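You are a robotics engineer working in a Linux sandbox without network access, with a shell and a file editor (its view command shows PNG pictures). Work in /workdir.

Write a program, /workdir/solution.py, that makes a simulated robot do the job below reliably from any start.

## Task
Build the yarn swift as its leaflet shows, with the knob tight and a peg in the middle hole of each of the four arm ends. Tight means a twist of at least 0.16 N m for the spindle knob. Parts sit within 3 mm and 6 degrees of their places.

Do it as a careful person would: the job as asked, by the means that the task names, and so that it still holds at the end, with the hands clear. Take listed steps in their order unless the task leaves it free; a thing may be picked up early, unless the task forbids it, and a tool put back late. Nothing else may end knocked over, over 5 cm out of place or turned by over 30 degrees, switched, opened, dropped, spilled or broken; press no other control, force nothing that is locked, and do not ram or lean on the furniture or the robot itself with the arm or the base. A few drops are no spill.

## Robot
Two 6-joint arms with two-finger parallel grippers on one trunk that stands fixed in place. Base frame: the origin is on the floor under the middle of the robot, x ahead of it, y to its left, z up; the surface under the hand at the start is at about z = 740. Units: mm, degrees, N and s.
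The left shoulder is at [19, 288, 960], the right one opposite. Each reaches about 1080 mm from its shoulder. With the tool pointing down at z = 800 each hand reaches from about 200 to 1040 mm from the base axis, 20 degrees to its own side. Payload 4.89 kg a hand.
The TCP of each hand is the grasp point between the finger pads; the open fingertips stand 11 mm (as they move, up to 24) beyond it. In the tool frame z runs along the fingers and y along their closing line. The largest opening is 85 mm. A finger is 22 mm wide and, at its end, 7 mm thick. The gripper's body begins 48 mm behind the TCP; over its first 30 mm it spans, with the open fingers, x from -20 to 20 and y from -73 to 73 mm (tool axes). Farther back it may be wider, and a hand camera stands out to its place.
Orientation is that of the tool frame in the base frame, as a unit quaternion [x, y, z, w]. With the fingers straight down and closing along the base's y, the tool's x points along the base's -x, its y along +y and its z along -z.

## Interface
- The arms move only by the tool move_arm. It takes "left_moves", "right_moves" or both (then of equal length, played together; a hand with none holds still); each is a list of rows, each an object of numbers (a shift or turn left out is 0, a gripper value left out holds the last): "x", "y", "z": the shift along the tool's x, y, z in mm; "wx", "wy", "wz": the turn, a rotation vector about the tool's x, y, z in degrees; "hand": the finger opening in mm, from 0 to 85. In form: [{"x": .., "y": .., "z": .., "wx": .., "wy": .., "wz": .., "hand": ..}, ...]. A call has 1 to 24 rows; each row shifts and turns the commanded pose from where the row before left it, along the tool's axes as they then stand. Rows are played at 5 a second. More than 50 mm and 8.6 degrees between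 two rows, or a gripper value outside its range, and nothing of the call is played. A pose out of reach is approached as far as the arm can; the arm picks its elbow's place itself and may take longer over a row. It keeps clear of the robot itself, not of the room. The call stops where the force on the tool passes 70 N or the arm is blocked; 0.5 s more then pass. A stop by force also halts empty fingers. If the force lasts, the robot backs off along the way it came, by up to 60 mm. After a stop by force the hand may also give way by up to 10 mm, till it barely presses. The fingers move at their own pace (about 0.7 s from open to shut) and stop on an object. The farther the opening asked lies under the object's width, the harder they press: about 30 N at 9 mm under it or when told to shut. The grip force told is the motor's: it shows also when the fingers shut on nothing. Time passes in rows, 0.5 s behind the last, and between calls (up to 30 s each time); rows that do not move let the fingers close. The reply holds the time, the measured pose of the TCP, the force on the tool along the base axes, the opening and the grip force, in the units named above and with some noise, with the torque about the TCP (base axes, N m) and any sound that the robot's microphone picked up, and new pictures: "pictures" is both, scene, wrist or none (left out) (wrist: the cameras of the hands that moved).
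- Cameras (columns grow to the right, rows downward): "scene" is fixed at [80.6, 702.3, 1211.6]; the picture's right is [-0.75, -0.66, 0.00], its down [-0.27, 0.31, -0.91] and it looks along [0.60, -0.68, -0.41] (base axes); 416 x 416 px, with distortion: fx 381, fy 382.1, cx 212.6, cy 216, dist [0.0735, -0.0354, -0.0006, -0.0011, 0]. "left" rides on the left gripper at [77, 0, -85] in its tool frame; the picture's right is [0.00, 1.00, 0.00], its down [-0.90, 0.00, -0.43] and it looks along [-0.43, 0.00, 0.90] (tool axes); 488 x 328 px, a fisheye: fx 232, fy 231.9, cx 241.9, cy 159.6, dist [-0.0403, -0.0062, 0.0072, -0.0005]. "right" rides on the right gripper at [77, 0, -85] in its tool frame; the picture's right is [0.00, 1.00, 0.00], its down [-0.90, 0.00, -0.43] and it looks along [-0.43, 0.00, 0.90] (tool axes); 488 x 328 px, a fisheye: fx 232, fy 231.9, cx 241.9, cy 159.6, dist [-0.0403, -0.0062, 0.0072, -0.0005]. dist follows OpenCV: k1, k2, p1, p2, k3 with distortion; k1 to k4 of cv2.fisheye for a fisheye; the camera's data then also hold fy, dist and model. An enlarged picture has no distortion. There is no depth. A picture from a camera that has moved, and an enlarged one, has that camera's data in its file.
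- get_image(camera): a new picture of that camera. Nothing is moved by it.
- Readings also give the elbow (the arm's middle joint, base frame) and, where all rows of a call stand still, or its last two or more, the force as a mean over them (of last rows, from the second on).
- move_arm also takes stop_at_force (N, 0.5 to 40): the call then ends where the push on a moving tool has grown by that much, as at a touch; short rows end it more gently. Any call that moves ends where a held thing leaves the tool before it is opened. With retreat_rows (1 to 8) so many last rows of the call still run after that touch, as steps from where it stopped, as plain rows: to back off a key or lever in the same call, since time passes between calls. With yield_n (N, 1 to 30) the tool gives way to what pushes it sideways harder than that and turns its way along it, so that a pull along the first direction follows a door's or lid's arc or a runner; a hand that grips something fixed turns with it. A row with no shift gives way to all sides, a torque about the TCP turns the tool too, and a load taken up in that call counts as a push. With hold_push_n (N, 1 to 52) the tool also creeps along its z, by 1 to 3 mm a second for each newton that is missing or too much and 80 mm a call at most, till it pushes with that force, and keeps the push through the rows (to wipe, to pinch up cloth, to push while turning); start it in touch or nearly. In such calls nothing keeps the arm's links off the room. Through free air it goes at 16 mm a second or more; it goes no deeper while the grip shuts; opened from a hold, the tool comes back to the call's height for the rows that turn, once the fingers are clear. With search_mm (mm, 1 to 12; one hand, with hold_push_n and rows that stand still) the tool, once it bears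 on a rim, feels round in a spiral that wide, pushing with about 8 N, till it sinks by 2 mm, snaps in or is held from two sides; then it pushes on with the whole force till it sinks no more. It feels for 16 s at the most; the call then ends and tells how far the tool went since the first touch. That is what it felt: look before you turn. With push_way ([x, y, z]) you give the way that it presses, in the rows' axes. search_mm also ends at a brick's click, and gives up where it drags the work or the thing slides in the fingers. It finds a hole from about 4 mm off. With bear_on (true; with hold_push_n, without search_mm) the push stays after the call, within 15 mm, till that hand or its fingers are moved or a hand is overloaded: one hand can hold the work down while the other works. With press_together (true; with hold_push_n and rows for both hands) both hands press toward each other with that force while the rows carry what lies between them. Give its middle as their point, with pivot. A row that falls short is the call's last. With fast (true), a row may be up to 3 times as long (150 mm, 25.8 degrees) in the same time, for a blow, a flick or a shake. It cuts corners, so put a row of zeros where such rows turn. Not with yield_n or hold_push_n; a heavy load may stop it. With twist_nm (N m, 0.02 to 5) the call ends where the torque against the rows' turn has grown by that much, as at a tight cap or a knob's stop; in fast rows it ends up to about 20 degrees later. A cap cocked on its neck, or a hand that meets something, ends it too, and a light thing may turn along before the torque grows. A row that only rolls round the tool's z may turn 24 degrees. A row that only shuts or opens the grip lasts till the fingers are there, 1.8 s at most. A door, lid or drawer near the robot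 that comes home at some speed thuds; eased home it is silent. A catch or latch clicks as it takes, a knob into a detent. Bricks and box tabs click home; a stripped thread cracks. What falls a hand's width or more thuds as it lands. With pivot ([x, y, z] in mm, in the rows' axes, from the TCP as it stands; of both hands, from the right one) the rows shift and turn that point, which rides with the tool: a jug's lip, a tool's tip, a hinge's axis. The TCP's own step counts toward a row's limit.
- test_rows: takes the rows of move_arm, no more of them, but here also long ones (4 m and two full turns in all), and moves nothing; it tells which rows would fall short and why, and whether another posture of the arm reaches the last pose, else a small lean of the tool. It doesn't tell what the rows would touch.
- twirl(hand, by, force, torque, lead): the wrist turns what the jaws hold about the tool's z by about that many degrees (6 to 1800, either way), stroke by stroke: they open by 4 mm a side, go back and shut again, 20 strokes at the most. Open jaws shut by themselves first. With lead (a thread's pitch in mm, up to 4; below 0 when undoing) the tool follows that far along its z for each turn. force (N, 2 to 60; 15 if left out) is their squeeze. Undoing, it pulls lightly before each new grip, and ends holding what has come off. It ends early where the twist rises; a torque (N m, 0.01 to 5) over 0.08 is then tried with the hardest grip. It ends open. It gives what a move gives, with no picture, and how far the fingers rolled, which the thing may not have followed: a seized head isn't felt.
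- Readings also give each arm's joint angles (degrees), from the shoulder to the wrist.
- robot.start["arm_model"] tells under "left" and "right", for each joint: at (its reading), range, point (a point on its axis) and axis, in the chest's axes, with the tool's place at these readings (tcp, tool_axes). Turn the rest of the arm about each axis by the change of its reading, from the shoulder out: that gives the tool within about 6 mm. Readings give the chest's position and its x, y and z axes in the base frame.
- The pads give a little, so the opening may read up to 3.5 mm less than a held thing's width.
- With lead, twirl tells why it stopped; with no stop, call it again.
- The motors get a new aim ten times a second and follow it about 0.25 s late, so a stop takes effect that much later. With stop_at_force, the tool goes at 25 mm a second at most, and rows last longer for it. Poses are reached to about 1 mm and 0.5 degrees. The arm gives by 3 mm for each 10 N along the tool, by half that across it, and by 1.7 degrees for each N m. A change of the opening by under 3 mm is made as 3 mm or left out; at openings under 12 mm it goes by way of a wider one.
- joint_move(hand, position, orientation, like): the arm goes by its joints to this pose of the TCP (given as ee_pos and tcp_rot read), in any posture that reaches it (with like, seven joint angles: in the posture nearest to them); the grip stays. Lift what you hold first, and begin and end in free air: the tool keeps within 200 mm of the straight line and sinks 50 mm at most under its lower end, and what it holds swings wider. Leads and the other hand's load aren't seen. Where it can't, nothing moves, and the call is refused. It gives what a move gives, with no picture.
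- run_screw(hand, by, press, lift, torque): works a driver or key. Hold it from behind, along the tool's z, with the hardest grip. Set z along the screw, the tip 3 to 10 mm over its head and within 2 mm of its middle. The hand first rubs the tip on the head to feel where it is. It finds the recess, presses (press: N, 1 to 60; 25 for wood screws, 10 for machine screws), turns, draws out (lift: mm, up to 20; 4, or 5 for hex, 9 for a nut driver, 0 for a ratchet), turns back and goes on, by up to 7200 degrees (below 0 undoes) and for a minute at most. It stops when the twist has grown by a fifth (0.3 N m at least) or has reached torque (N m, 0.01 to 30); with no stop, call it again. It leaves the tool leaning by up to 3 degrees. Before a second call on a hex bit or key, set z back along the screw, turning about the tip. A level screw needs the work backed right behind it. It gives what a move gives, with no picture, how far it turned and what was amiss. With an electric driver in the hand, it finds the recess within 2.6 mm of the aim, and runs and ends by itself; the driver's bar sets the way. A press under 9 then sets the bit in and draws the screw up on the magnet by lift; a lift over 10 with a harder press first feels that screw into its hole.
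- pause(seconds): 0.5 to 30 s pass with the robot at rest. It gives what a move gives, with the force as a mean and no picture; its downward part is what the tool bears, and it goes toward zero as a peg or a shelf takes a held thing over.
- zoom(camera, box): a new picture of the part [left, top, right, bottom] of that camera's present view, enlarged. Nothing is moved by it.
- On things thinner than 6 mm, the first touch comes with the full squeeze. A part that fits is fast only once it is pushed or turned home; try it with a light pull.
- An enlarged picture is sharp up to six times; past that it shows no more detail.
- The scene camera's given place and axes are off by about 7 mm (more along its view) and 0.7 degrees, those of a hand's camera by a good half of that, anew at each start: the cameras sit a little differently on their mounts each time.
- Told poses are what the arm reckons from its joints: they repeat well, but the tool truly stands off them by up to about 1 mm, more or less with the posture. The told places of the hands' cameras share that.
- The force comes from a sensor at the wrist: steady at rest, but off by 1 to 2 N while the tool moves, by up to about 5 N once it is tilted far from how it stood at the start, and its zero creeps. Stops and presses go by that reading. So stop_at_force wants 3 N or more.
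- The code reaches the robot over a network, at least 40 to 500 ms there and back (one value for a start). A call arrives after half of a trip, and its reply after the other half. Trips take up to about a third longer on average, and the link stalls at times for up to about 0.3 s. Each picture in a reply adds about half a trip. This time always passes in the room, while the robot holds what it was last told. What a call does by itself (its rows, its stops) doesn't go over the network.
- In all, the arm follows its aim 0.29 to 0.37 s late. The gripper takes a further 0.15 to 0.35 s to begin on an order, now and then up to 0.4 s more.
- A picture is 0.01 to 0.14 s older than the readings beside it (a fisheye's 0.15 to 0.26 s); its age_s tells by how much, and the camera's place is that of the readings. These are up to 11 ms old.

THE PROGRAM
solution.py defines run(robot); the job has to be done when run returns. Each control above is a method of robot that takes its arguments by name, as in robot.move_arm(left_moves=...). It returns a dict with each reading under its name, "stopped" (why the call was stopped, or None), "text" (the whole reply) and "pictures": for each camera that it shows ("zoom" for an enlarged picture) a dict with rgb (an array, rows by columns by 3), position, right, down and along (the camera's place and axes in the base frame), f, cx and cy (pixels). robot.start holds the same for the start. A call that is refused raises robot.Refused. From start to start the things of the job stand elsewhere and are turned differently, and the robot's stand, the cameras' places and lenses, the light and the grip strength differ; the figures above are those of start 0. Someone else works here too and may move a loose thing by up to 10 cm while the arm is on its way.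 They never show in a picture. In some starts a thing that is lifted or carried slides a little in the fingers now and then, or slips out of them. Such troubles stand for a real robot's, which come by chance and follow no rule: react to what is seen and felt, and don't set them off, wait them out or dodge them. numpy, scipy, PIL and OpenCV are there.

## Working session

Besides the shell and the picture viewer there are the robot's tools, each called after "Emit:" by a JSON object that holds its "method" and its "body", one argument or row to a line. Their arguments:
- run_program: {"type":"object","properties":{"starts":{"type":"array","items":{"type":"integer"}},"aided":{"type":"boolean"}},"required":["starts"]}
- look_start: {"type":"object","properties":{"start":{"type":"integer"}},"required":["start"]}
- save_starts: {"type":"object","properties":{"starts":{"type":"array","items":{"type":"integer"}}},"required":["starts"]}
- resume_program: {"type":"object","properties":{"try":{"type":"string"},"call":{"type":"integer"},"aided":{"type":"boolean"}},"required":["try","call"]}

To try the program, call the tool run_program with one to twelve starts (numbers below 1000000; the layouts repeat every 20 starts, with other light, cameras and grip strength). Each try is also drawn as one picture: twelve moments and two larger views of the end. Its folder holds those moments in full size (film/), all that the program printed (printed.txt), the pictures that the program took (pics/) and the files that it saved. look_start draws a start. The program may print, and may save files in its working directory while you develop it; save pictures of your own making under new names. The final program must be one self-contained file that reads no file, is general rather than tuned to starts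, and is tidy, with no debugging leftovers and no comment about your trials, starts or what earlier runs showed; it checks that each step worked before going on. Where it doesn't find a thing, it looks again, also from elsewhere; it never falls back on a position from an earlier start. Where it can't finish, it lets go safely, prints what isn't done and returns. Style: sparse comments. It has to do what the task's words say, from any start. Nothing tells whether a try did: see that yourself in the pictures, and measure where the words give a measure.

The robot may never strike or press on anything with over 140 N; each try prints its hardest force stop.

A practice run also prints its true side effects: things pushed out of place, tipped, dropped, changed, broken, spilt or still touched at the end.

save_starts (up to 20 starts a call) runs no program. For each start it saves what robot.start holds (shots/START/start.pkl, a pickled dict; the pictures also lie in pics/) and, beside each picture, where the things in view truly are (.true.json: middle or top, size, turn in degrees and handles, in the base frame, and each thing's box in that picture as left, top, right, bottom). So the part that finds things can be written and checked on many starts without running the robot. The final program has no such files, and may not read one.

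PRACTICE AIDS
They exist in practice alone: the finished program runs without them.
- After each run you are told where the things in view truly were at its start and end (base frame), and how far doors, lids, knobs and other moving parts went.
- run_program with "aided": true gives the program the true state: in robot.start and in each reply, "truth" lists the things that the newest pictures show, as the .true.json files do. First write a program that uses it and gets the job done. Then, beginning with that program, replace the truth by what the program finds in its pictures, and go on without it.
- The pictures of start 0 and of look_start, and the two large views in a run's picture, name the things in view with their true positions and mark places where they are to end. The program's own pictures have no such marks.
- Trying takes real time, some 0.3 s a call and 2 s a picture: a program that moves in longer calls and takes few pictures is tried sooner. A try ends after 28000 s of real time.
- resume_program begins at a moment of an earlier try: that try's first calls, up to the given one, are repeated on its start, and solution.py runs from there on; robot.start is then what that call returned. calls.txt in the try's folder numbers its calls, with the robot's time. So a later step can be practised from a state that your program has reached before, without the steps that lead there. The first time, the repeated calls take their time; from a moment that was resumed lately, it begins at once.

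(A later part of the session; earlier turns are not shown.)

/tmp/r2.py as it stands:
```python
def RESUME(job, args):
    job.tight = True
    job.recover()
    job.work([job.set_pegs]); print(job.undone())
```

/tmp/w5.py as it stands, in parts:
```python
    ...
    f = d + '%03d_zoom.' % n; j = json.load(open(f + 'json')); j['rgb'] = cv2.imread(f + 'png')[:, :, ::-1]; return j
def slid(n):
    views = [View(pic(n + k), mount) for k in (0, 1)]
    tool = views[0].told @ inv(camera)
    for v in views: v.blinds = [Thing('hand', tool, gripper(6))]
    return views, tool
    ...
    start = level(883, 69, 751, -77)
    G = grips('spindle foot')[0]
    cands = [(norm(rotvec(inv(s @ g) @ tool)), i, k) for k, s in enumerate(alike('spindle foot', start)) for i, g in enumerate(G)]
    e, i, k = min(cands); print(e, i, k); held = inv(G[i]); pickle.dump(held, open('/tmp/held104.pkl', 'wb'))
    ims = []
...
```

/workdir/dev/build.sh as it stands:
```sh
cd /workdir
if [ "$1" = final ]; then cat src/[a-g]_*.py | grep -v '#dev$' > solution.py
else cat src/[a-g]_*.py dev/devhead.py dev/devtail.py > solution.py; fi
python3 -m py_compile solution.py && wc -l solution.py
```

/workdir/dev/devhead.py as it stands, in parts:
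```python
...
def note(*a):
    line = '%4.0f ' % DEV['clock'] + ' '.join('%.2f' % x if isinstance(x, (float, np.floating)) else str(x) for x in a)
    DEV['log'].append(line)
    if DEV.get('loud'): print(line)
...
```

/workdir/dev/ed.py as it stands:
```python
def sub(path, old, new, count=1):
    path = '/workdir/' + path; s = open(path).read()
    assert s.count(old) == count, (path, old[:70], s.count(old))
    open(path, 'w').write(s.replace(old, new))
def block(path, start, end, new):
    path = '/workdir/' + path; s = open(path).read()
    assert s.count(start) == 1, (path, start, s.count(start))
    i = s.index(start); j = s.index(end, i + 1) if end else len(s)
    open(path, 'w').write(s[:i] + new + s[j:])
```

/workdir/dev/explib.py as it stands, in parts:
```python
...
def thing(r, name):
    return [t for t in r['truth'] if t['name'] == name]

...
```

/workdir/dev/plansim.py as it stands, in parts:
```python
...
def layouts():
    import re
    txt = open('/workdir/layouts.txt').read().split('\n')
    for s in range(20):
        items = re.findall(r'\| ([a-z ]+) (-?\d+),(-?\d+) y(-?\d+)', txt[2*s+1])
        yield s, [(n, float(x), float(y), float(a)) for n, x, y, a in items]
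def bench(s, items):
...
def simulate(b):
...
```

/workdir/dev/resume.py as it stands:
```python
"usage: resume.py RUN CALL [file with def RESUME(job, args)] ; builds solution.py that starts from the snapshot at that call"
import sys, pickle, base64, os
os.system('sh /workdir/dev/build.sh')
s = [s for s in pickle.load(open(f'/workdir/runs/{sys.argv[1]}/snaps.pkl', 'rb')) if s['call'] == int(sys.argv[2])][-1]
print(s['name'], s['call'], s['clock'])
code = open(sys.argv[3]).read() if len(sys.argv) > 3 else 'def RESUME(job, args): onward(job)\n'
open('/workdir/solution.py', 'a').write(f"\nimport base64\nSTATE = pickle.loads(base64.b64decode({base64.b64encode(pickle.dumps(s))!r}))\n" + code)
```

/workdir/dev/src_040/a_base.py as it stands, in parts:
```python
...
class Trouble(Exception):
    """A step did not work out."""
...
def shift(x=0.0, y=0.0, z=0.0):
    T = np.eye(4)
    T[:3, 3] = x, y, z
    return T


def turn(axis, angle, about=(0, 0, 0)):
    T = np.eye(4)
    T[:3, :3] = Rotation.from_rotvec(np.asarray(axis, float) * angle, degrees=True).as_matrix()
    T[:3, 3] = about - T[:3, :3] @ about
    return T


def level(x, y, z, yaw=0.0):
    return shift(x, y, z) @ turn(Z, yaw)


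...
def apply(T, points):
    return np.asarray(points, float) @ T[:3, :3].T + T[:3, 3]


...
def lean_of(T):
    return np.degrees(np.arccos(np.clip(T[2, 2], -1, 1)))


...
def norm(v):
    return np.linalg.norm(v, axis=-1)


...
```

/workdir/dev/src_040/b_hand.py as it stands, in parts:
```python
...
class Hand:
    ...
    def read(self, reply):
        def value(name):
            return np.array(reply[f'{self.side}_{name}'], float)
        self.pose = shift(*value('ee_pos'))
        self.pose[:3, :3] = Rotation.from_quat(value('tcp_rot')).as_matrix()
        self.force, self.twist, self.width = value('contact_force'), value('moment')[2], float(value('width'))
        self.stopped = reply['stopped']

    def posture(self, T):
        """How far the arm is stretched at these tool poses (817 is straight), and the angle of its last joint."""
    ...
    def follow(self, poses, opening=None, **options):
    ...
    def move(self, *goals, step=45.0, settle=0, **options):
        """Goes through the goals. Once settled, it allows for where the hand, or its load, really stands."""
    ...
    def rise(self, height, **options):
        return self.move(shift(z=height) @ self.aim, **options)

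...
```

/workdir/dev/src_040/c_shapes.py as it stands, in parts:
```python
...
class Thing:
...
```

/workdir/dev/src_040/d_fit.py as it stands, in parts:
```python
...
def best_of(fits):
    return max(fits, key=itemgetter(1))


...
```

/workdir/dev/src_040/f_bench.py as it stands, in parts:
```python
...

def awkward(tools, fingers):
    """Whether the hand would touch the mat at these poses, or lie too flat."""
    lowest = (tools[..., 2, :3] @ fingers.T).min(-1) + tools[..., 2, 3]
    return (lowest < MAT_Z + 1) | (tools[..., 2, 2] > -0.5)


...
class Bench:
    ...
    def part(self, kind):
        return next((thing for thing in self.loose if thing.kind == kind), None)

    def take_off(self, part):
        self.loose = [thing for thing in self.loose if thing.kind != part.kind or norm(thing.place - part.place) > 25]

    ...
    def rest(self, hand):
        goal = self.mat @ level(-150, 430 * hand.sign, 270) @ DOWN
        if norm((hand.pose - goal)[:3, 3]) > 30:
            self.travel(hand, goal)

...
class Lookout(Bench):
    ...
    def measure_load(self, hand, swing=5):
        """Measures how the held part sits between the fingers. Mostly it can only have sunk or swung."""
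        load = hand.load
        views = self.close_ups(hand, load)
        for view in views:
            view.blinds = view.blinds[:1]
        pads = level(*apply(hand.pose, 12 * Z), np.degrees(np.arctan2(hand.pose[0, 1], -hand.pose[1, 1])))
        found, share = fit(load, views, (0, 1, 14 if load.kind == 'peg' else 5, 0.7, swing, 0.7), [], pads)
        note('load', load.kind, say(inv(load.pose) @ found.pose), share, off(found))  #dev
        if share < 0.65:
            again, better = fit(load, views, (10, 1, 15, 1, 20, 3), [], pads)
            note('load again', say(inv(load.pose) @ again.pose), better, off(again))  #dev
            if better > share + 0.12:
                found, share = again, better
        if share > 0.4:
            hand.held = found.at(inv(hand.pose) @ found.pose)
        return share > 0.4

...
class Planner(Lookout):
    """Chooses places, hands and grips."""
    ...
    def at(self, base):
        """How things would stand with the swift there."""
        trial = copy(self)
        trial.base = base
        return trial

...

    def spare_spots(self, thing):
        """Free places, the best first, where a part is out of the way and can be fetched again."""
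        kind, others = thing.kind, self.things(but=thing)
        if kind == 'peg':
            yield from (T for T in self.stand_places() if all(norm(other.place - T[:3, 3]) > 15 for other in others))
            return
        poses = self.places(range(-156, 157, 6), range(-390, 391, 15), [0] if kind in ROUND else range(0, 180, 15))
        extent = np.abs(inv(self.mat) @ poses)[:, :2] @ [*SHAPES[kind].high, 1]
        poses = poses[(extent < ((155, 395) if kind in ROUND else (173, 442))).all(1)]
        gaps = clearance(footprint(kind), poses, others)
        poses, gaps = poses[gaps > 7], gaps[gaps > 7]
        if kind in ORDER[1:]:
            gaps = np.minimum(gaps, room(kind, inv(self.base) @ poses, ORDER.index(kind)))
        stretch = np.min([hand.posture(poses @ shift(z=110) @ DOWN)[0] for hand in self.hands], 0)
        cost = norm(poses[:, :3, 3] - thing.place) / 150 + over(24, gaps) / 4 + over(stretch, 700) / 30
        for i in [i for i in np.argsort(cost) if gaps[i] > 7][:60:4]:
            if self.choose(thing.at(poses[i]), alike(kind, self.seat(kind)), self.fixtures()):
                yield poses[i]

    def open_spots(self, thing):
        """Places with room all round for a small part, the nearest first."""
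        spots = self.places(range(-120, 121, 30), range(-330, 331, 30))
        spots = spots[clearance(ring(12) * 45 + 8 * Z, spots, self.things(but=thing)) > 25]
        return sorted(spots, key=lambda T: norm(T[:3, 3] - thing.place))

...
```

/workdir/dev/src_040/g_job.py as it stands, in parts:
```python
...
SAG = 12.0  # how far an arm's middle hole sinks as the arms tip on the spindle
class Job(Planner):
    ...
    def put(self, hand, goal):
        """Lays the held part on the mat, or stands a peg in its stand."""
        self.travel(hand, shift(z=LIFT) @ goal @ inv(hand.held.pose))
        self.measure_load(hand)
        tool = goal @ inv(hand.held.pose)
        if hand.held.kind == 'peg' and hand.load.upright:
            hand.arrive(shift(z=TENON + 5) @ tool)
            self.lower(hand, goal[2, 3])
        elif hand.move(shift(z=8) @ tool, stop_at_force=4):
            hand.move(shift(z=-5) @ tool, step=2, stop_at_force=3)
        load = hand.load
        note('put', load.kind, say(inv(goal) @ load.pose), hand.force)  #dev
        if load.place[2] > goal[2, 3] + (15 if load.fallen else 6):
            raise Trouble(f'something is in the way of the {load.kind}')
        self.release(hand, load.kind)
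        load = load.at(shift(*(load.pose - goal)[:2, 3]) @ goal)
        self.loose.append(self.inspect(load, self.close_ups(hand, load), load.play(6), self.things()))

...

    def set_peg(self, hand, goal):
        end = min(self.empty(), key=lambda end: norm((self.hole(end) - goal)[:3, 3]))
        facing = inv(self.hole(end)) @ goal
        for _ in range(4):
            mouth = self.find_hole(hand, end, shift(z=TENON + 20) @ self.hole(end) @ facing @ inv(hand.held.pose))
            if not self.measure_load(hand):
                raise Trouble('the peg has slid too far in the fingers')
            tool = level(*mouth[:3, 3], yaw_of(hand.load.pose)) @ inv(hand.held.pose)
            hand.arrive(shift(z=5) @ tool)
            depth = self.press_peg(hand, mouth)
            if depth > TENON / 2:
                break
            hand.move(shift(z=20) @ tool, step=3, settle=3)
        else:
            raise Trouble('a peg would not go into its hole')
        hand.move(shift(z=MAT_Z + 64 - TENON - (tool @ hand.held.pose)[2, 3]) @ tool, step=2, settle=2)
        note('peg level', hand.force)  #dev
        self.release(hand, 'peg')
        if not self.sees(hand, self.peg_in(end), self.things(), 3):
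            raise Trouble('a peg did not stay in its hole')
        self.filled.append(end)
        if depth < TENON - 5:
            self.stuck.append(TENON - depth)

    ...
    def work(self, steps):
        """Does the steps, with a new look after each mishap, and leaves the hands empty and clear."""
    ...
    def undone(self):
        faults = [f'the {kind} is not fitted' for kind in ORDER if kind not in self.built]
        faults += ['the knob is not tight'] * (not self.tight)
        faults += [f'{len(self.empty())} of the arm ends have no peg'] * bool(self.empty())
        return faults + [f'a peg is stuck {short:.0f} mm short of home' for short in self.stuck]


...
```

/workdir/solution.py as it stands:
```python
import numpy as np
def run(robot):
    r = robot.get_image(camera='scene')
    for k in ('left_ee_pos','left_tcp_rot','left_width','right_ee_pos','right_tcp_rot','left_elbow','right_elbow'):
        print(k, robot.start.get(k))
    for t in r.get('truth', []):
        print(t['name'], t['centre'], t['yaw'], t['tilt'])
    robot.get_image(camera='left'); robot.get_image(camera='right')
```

```bash
cd /workdir && cat > /tmp/e1.py <<'E'
exec(open('/workdir/dev/ed.py').read())
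sub('src/f_bench.py', '''def awkward(tools, fingers):''', '''def slid(load, pads):
    """How a part that is held by a round rod may have swung, sunk and spun."""
    swung = [pads @ turn(Y, lean) @ inv(pads) @ load.pose for lean in (0, -18, 18)]
    yaws = [0] if load.kind in ROUND else range(-84, 90, 14)
    return [load.at(pose @ level(0, 0, -sunk, yaw)) for pose, sunk, yaw in product(swung, (0, 18, 36), yaws)]


def awkward(tools, fingers):''')
sub('src/f_bench.py', '''            again, better = fit(load, views, (10, 1, 15, 1, 20, 3), [], pads)
''', '''            again, better = fit(load, views, (10, 1, 15, 1, 20, 3), [], pads)
            if max(share, better) < 0.45 and load.kind in ('spindle foot', 'peg'):
                again, _ = best_of(fit(trial, views, (4, 1, 11, 1, 11, 8), [], pads) for trial in slid(load, pads))
                again, better = fit(again, views, (4, 1, 5, 2, 6, 3), [], pads)
''')
sub('src/g_job.py', '''        self.measure_load(hand)
        tool = goal @ inv(hand.held.pose)
        if hand.held.kind == 'peg' and hand.load.upright:''', '''        before, seen = hand.load, self.measure_load(hand)
        if norm((hand.load.surface - before.surface)[:, :2]).max() > 30:
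            raise Trouble(f'the {before.kind} has slid too far in the fingers')
        tool = goal @ inv(hand.held.pose)
        if hand.held.kind == 'peg' and hand.load.upright:''')
sub('src/g_job.py', '''        if load.place[2] > goal[2, 3] + (15 if load.fallen else 6):
            raise''', '''        if load.place[2] > goal[2, 3] + (15 if load.fallen else 6) and seen and not self.variety:
            raise''')
E
python3 /tmp/e1.py && cat > /tmp/w8.py <<'E'
__name__ = 'x'
exec(open('/tmp/w5.py').read().replace('def slid(', 'def slid_(').replace('slid(', 'slid_('))
held = pickle.load(open('/tmp/held104.pkl', 'rb'))
for n in (100, 141, 175, 220, 321, 326):
    views, tool = slid_(n)
    load = Thing('spindle foot', tool @ held)
    pads = level(*apply(tool, 12 * Z), np.degrees(np.arctan2(tool[0, 1], -tool[1, 1])))
    t0 = time.time()
    again, b = best_of(fit(trial, views, (4, 1, 11, 1, 11, 8), [], pads) for trial in slid(load, pads))
    f, s = fit(again, views, (4, 1, 5, 2, 6, 3), [], pads); print(n, '%.1fs' % (time.time() - t0), say(inv(load.pose) @ f.pose), b, s, say(f.pose))
E
timeout 500 python3 /tmp/w8.py
```

```text
100 8.1s [ 21.27  23.9  -19.43 -41.51  28.09] 0.7300599429063845 0.717741935483871 [794.16  26.65 767.82 -96.92  28.38]
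141 8.1s [ 25.79  24.09 -24.43 -58.12  27.73] 0.6290322580645161 0.640625 [825.35 201.86 776.1  -44.75  28.15]
175 7.9s [ 22.79  20.91 -31.79 -48.62  23.08] 0.7407407407407407 0.7445255474452555 [ 736.58  246.86  775.76 -139.91   24.23]
220 8.1s [ 11.4   13.72 -36.02 -60.94  11.68] 0.7141996099349202 0.6848369286081503 [820.23 179.75 766.85 -75.44  13.02]
321 7.8s [  8.71  11.92 -36.53 -67.69   8.88] 0.664 0.6287504800095517 [813.73 194.45 766.18 -67.75  10.24]
326 8.0s [  9.14  13.09 -36.75 -67.25   9.63] 0.688477247374265 0.7014252831602156 [813.27 190.07 765.23 -67.87   9.89]
```

```bash
cd /workdir && cat > /tmp/p1.py <<'E'
__name__ = 'x'
exec(open('/workdir/dev/plansim.py').read())
src = open('/workdir/src/f_bench.py').read()
for s, items in layouts():
    b = bench(s, items)
    parks = []
    old = carry
    def carry(b, w, lift, old=old):
        if b.base is not None and norm((w.goal-b.base)[:2,3]) > 1 and w.thing.kind != 'peg':
            parks.append((w.thing.kind, (np.abs(inv(b.mat) @ w.goal)[:2] @ [*SHAPES[w.thing.kind].high, 1]).round().tolist()))
        old(b, w, lift)
    try: r = simulate(b); print(s, r.split(' p')[0][:150], parks)
    except Trouble as e: print(s, '!!', e)
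    carry = old
E
timeout 570 python3 /tmp/p1.py
```

```text
0 site [ -5. -10. 125.] 1.1s PARK da:l1 sp:r1 cr:l2 co:l1 [('dark arm', [171.0, 440.0])]
1 site [  5. 130. 125.] 1.0s sp:r4 cr:l2 co:l1 []
2 site [ 20. 100.  30.] 0.9s sp:l2 cr:l2 co:l2 []
3 site [  0.   0. 125.] 1.1s PARK da:l1 sp:r1 cr:l2 co:l1 [('dark arm', [171.0, 440.0])]
4 site [ -5. -30. 125.] 1.0s PARK da:l2 sp:l4 cr:l2 co:l2 [('dark arm', [171.0, 440.0])]
5 site [  0. -50. 120.] 1.0s PARK da:l1 sp:l1 cr:l2 co:l1 [('dark arm', [165.0, 425.0])]
6 site [-30.  90. 110.] 1.0s PARK [('pale arm', [159.0, 395.0])]
7 site [ 40. 100. 135.] 0.8s sp:l1 cr:l2 co:l1 []
8 site [ 40. 130. 135.] 0.7s sp:l1 cr:l2 co:l1 []
9 site [-10.   0. 120.] 1.0s PARK da:l1 sp:l2 cr:l2 co:l2 [('dark arm', [171.0, 425.0])]
10 site [ 10. 100. 120.] 1.0s sp:r1 cr:l2 co:l1 []
11 site [  0. -70. 125.] 1.2s PARK da:l1 sp:l1 cr:l2 co:l1 [('dark arm', [171.0, 440.0])]
12 site [ 15. 120. 125.] 0.9s sp:l1 cr:l2 co:l1 []
13 site [ -0.   0. 125.] 1.1s PARK da:l1 sp:l1 cr:l2 co:l1 [('dark arm', [171.0, 440.0])]
14 site [-10. -40. 120.] 0.9s PARK da:l1 sp:l4 cr:l2 co:l1 [('dark arm', [171.0, 425.0])]
15 site [  0.  10. 125.] 1.0s PARK da:l1 sp:l1 cr:l2 co:l1 [('dark arm', [171.0, 440.0])]
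16 site [ 20. 100.  30.] 1.0s sp:l1 cr:l2 co:l2 []
17 site [ 20. 140. 130.] 0.7s sp:r1 cr:l2 co:l1 []
18 site [  0.   0. 125.] 1.0s PARK da:r1 sp:l1 cr:l2 co:l1 [('dark arm', [171.0, 440.0])]
19 site [ -0. 100.  90.] 0.7s sp:l1 cr:l2 co:l1 []
```

```bash
cd /workdir && cat > /tmp/p2.py <<'E'
__name__ = 'x'
import sys, inspect, textwrap
exec(open('/workdir/dev/plansim.py').read())
src = open('/workdir/src/f_bench.py').read()
i = src.index('    def spare_spots'); j = src.index('    def open_spots')
code = textwrap.dedent(src[i:j]).replace('(173, 442)', sys.argv[1]).replace('range(-390, 391, 15)', sys.argv[2])
exec(code); Planner.spare_spots = spare_spots
for s, items in layouts():
    if s not in (0, 3, 4, 5, 6, 9, 11, 13, 14, 15, 18): continue
    b = bench(s, items)
    parks = []
    old = carry
    def carry(b, w, lift, old=old):
        if b.base is not None and norm((w.goal-b.base)[:2,3]) > 1 and w.thing.kind != 'peg':
            parks.append((w.thing.kind, say(inv(b.mat) @ w.goal)[[0,1,3]].round().tolist()))
        old(b, w, lift)
    try: r = simulate(b); print(s, r.split(' p0')[0].split(' p1')[0].split(' p2')[0].split(' p3')[0][:150], parks)
    except Trouble as e: print(s, '!!', e)
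    carry = old
E
(timeout 280 python3 /tmp/p2.py "(168, 408)" "range(-385, 391, 10)" > /tmp/o1.txt &  timeout 280 python3 /tmp/p2.py "(168, 442)" "range(-390, 391, 15)" > /tmp/o2.txt; wait); cat /tmp/o1.txt; echo; cat /tmp/o2.txt
```

```text
0 site [ 45. 120. 135.] 2.8s PARK cr:l1 sp:l1 cr:l2 co:l1 pa:l1 da:l2 kn:l1 [('cross foot', [60.0, 265.0, -45.0])]
3 site [ 35.  90. 135.] 3.6s PARK da:l1 sp:r1 cr:l2 co:l1 pa:l1 da:r2 kn:r1 [('dark arm', [-90.0, -205.0, -90.0])]
4 site [ 25.  30. 140.] 4.3s sp:l4 PARK da:r2 cr:l2 co:l2 pa:l1 da:l2 kn:l2 [('dark arm', [-96.0, -205.0, 90.0])]
5 site [-10.   0.  30.] 3.0s PARK da:r2 sp:l1 cr:l2 co:l1 pa:l1 da:l2 kn:r1 [('dark arm', [144.0, -195.0, 90.0])]
6 site [-30.  90. 110.] 2.6s PARK pa:l1 sp:l1 cr:l2 co:l1 pa:r1 da:l2 kn:r1 [('pale arm', [-144.0, -195.0, -90.0])]
9 site [ 5. 20. 40.] 2.5s PARK da:r7 sp:l2 cr:l2 co:l2 pa:l1 da:l7 kn:l1 [('dark arm', [-6.0, -225.0, -135.0])]
11 site [  0. -70. 125.] 3.4s PARK da:l2 sp:l1 cr:l2 co:l1 pa:l1 da:l2 kn:r4 [('dark arm', [96.0, 205.0, 75.0])]
13 site [ 10. -20.  45.] 2.8s PARK da:r8 sp:l1 cr:l2 co:l1 pa:r1 da:r8 kn:r1 [('dark arm', [150.0, -205.0, -90.0])]
14 site [ 20. -10. 140.] 2.8s sp:l4 PARK da:l1 cr:l2 co:l1 pa:l1 da:l2 kn:l2 [('dark arm', [-72.0, -205.0, -75.0])]
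15 site [  0.  10. 125.] 2.9s PARK da:l8 sp:l1 cr:l2 co:l1 pa:l1 da:l8 kn:l1 [('dark arm', [150.0, 185.0, -90.0])]
18 site [-10. -30.  30.] 1.2s PARK da:r8 sp:l1 cr:l2 co:l1 pa:l1 da:r9 kn:r3 [('dark arm', [150.0, -205.0, 90.0])]

0 site [ -5. -10. 125.] 2.7s PARK da:l1 sp:r1 cr:l2 co:l1 pa:l1 da:r1 kn:r1 [('dark arm', [-150.0, -225.0, -90.0])]
3 site [  0.   0. 125.] 3.0s PARK da:l1 sp:r1 cr:l2 co:l1 pa:l1 da:r1 kn:r1 [('dark arm', [-150.0, -240.0, -90.0])]
4 site [ -5. -30. 125.] 2.5s PARK da:l2 sp:l4 cr:l2 co:l2 pa:l1 da:l2 kn:r1 [('dark arm', [-150.0, -225.0, -90.0])]
5 site [-10.   0.  30.] 2.9s PARK da:r2 sp:l1 cr:l2 co:l1 pa:l1 da:l2 kn:r1 [('dark arm', [144.0, -195.0, 90.0])]
6 site [-30.  90. 110.] 2.7s PARK pa:l1 sp:l1 cr:l2 co:l1 pa:r1 da:l2 kn:r1 [('pale arm', [-144.0, -195.0, -90.0])]
9 site [  5. -20. 125.] 2.4s PARK da:l1 sp:l2 cr:l2 co:l2 pa:l1 da:l2 kn:l1 [('dark arm', [-150.0, -240.0, -90.0])]
11 site [  0. -70. 125.] 2.5s PARK da:l1 sp:l1 cr:l2 co:l1 pa:l1 da:r1 kn:r4 [('dark arm', [-150.0, -240.0, -90.0])]
13 site [ -0.   0. 125.] 3.5s PARK da:l1 sp:l1 cr:l2 co:l1 pa:l1 da:r1 kn:r1 [('dark arm', [-150.0, -240.0, -90.0])]
14 site [  0.   0. 125.] 2.3s PARK da:l1 sp:l4 cr:l2 co:l1 pa:l1 da:l2 kn:l2 [('dark arm', [-150.0, -240.0, -90.0])]
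15 site [  0.  10. 125.] 2.4s PARK da:l1 sp:l1 cr:l2 co:l1 pa:l1 da:l2 kn:l1 [('dark arm', [-150.0, -240.0, -90.0])]
18 site [  0.   0. 125.] 2.6s PARK da:r1 sp:l1 cr:l2 co:l1 pa:l1 da:r1 kn:r3 [('dark arm', [-150.0, -240.0, 90.0])]
```

```bash
cd /workdir && (timeout 280 python3 /tmp/p2.py "(162, 442)" "range(-390, 391, 15)" > /tmp/o1.txt &  timeout 280 python3 /tmp/p2.py "(162, 428)" "range(-390, 391, 15)" > /tmp/o2.txt; wait); cat /tmp/o1.txt; echo; cat /tmp/o2.txt
```

```text
0 site [ 20. -10. 135.] 2.5s sp:r1 PARK da:l1 cr:l2 co:l1 pa:l1 da:r2 kn:r1 [('dark arm', [-90.0, -240.0, -75.0])]
3 site [  0.   0. 125.] 3.0s PARK da:l1 sp:r1 cr:l2 co:l1 pa:l1 da:r1 kn:r1 [('dark arm', [-144.0, -225.0, -90.0])]
4 site [ -5. -30. 125.] 2.3s PARK da:l2 sp:l4 cr:l2 co:l2 pa:l1 da:l2 kn:r1 [('dark arm', [-144.0, -225.0, -90.0])]
5 site [-10.   0.  30.] 2.9s PARK da:r2 sp:l1 cr:l2 co:l1 pa:l1 da:l2 kn:r1 [('dark arm', [144.0, -195.0, 90.0])]
6 site [-30.  90. 110.] 3.3s PARK pa:l1 sp:l1 cr:l2 co:l1 pa:r1 da:l2 kn:r1 [('pale arm', [-144.0, -195.0, -90.0])]
9 site [  5. -20. 125.] 2.0s PARK da:l1 sp:l2 cr:l2 co:l2 pa:l1 da:l2 kn:l1 [('dark arm', [-144.0, -240.0, -90.0])]
11 site [  0. -70. 125.] 3.4s PARK da:l1 sp:l1 cr:l2 co:l1 pa:l1 da:r1 kn:r4 [('dark arm', [-144.0, -225.0, -90.0])]
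13 site [ -0.   0. 125.] 3.4s PARK da:l1 sp:l1 cr:l2 co:l1 pa:l1 da:r1 kn:r1 [('dark arm', [-144.0, -225.0, -90.0])]
14 site [  0.   0. 125.] 2.7s PARK da:l1 sp:l4 cr:l2 co:l1 pa:l1 da:l2 kn:l2 [('dark arm', [-144.0, -225.0, -90.0])]
15 site [  0.  10. 125.] 2.1s PARK da:l1 sp:l1 cr:l2 co:l1 pa:l1 da:l2 kn:l1 [('dark arm', [-144.0, -225.0, -90.0])]
18 site [  0.   0. 125.] 2.2s PARK da:r1 sp:l1 cr:l2 co:l1 pa:l1 da:r1 kn:r3 [('dark arm', [-144.0, -225.0, 90.0])]

0 site [ 20. -10. 135.] 2.4s sp:r1 PARK da:l1 cr:l2 co:l1 pa:l1 da:r2 kn:r1 [('dark arm', [-84.0, -225.0, -75.0])]
3 site [  0.   0. 125.] 3.0s PARK da:l1 sp:r1 cr:l2 co:l1 pa:l1 da:r1 kn:r1 [('dark arm', [-144.0, -225.0, -90.0])]
4 site [ -5. -30. 125.] 2.1s PARK da:l2 sp:l4 cr:l2 co:l2 pa:l1 da:l2 kn:r1 [('dark arm', [-144.0, -225.0, -90.0])]
5 site [-10.   0.  30.] 2.8s PARK da:r2 sp:l1 cr:l2 co:l1 pa:l1 da:l2 kn:r1 [('dark arm', [144.0, -195.0, 90.0])]
6 site [-30.  90. 110.] 3.3s PARK pa:l1 sp:l1 cr:l2 co:l1 pa:r1 da:l2 kn:r1 [('pale arm', [-144.0, -195.0, -90.0])]
9 site [  5. -20. 125.] 2.0s PARK da:l1 sp:l2 cr:l2 co:l2 pa:l1 da:l2 kn:l1 [('dark arm', [-144.0, -225.0, -90.0])]
11 site [  0. -70. 125.] 3.5s PARK da:l1 sp:l1 cr:l2 co:l1 pa:l1 da:r1 kn:r4 [('dark arm', [-144.0, -225.0, -90.0])]
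13 site [ -0.   0. 125.] 3.4s PARK da:l1 sp:l1 cr:l2 co:l1 pa:l1 da:r1 kn:r1 [('dark arm', [-144.0, -225.0, -90.0])]
14 site [  0.   0. 125.] 2.7s PARK da:l1 sp:l4 cr:l2 co:l1 pa:l1 da:l2 kn:l2 [('dark arm', [-144.0, -225.0, -90.0])]
15 site [  0.  10. 125.] 2.1s PARK da:l1 sp:l1 cr:l2 co:l1 pa:l1 da:l2 kn:l1 [('dark arm', [-144.0, -225.0, -90.0])]
18 site [  0.   0. 125.] 2.4s PARK da:r1 sp:l1 cr:l2 co:l1 pa:l1 da:r1 kn:r3 [('dark arm', [-144.0, -225.0, 90.0])]
```

```bash
cd /workdir && sed -i 's/else (173, 442))/else (162, 428))/' src/f_bench.py && cat > /tmp/r1.py <<'E'
def tell(job, hand, tag):
    job.measure_load(hand, 0.5)
    r = job.robot.get_image(camera='scene')
    ts = [t for t in r['truth'] if t['name'] in ('swift peg', 'dark swift arm', 'pale swift arm', 'spindle foot')]
    near = min((t for t in ts if t['name'] == 'swift peg'), key=lambda t: norm(np.subtract(t['centre'], hand.load.place)))
    depth = MAT_Z + 64 - SAG - hand.load.place[2] - 0.35 * hand.force[2]
    print(tag, 'depth %.1f' % depth, 'F', hand.force, 'M', r[hand.side + '_moment'], 'lean %.1f' % lean_of(hand.load.pose), 'peg', near['centre'], near['tilt'], [(t['name'][:4], t['tilt'], t['centre'][2]) for t in ts if t['name'] != 'swift peg'])
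    return depth
def press_peg(self, hand, mouth):
    print('mouth', say(mouth), 'tool', say(hand.pose), hand.posture(hand.pose))
    hand.rise(MAT_Z + 41 - hand.load.place[2], step=1.5, stop_at_force=3)
    tell(self, hand, 'touch')
    hand.move(turn(mouth[:3, 1], 5.5, hand.load.place + 2 * Z) @ hand.aim, step=2)
    tell(self, hand, 'lean')
    hand.move(shift(*-44 * hand.load.pose[:3, 2]) @ hand.aim, step=2, stop_at_force=18)
    depth = tell(self, hand, 'push18')
    for axis in (1, 0, 1):
        hand.follow([turn(mouth[:3, axis], a, hand.load.place + 6 * Z) @ hand.aim for a in (0, 0, 0, 0, 1, 2, 3, 2, 1, 0, -1, -2, -3, -2, -1, 0)], hold_push_n=18)
        depth = tell(self, hand, 'rock%d' % axis)
    return depth
Job.press_peg = press_peg
def RESUME(job, args):
    job.set_peg(*args); job.rest(args[0])
E
python3 dev/resume.py 036_start51 751 /tmp/r1.py
```

```text
1703 solution.py
set_peg 751 1250.2
```

Emit:
{"method": "resume_program", "body": {
  "try": "036_start51",
  "call": 751,
  "aided": true
}}

```text
start 51: the program ran to its end; ended at 1270 s after 15 calls; force stops 0; side effects: sw peg3 is still touched; sw peg1 does not stay where it was left; picture: runs/043_start51/film.png
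truly, at the start (base frame, mm): spindle foot middle [802.0, 38.0, 790.0], turned 70.0 degrees; cross foot middle [760.0, 346.0, 760.0], turned -104.0 degrees; bearing collar middle [660.0, 318.0, 766.0], turned -74.0 degrees; pale swift arm middle [575.0, 250.0, 759.0], turned -90.0 degrees; dark swift arm middle [636.0, -135.0, 759.0], turned -90.0 degrees; swift peg middle [730.0, -215.0, 810.0], turned -90.0 degrees; swift peg middle [730.0, -275.0, 810.0], turned -90.0 degrees; swift peg middle [790.0, -215.0, 810.0], turned -90.0 degrees; swift peg middle [790.0, -275.0, 810.0], turned -90.0 degrees; spindle knob middle [718.0, -162.0, 764.0], turned 136.0 degrees; swift board middle [710.0, 60.0, 753.0], turned -90.0 degrees
truly, at the end (base frame, mm): spindle foot middle [695.0, 25.0, 790.0], turned 110.0 degrees; cross foot middle [695.0, 24.0, 760.0], turned -160.0 degrees; bearing collar middle [695.0, 25.0, 784.0], turned -102.0 degrees; pale swift arm middle [695.0, 25.0, 807.0], turned 110.0 degrees; dark swift arm middle [695.0, 25.0, 808.0], turned 20.0 degrees; swift peg middle [826.0, 72.0, 871.0], turned 65.0 degrees; swift peg middle [744.0, -111.0, 859.0], turned 155.0 degrees; swift peg middle [559.0, -24.0, 861.0], turned -70.0 degrees; swift peg middle [645.0, 160.0, 859.0], turned 67.0 degrees; spindle knob middle [695.0, 25.0, 830.0], turned 143.0 degrees; swift board middle [710.0, 60.0, 753.0], turned -90.0 degrees
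mouth [ 559.04  -23.86  817.29 -159.97    1.15] tool [ 559.8   -23.8   901.   -159.72  179.33] (np.float64(557.2384479149963), np.float64(6.17250059762097))
ld(self, *a)
  File "solution.py", line 1523, in set_peg
    depth = self.press_peg(hand, mouth)
  File "solution.py", line 1718, in press_peg
    tell(self, hand, 'touch')
    ~~~~^^^^^^^^^^^^^^^^^^^^^
  File "solution.py", line 1713, in tell
    print(tag, 'depth %.1f' % depth, 'F', hand.force, 'M', r[hand.side + '_moment'], 'lean %.1f' % lean_of(hand.load.pose), 'peg', near['centre'], near['tilt'], [(t['name'][:4], t['tilt'], t['centre'][2]) for t in ts if t['name'] != 'swift peg'])
                                                           ~^^^^^^^^^^^^^^^^^^^^^^^
KeyError: 'right_moment'

clock 1269 real 1519
```

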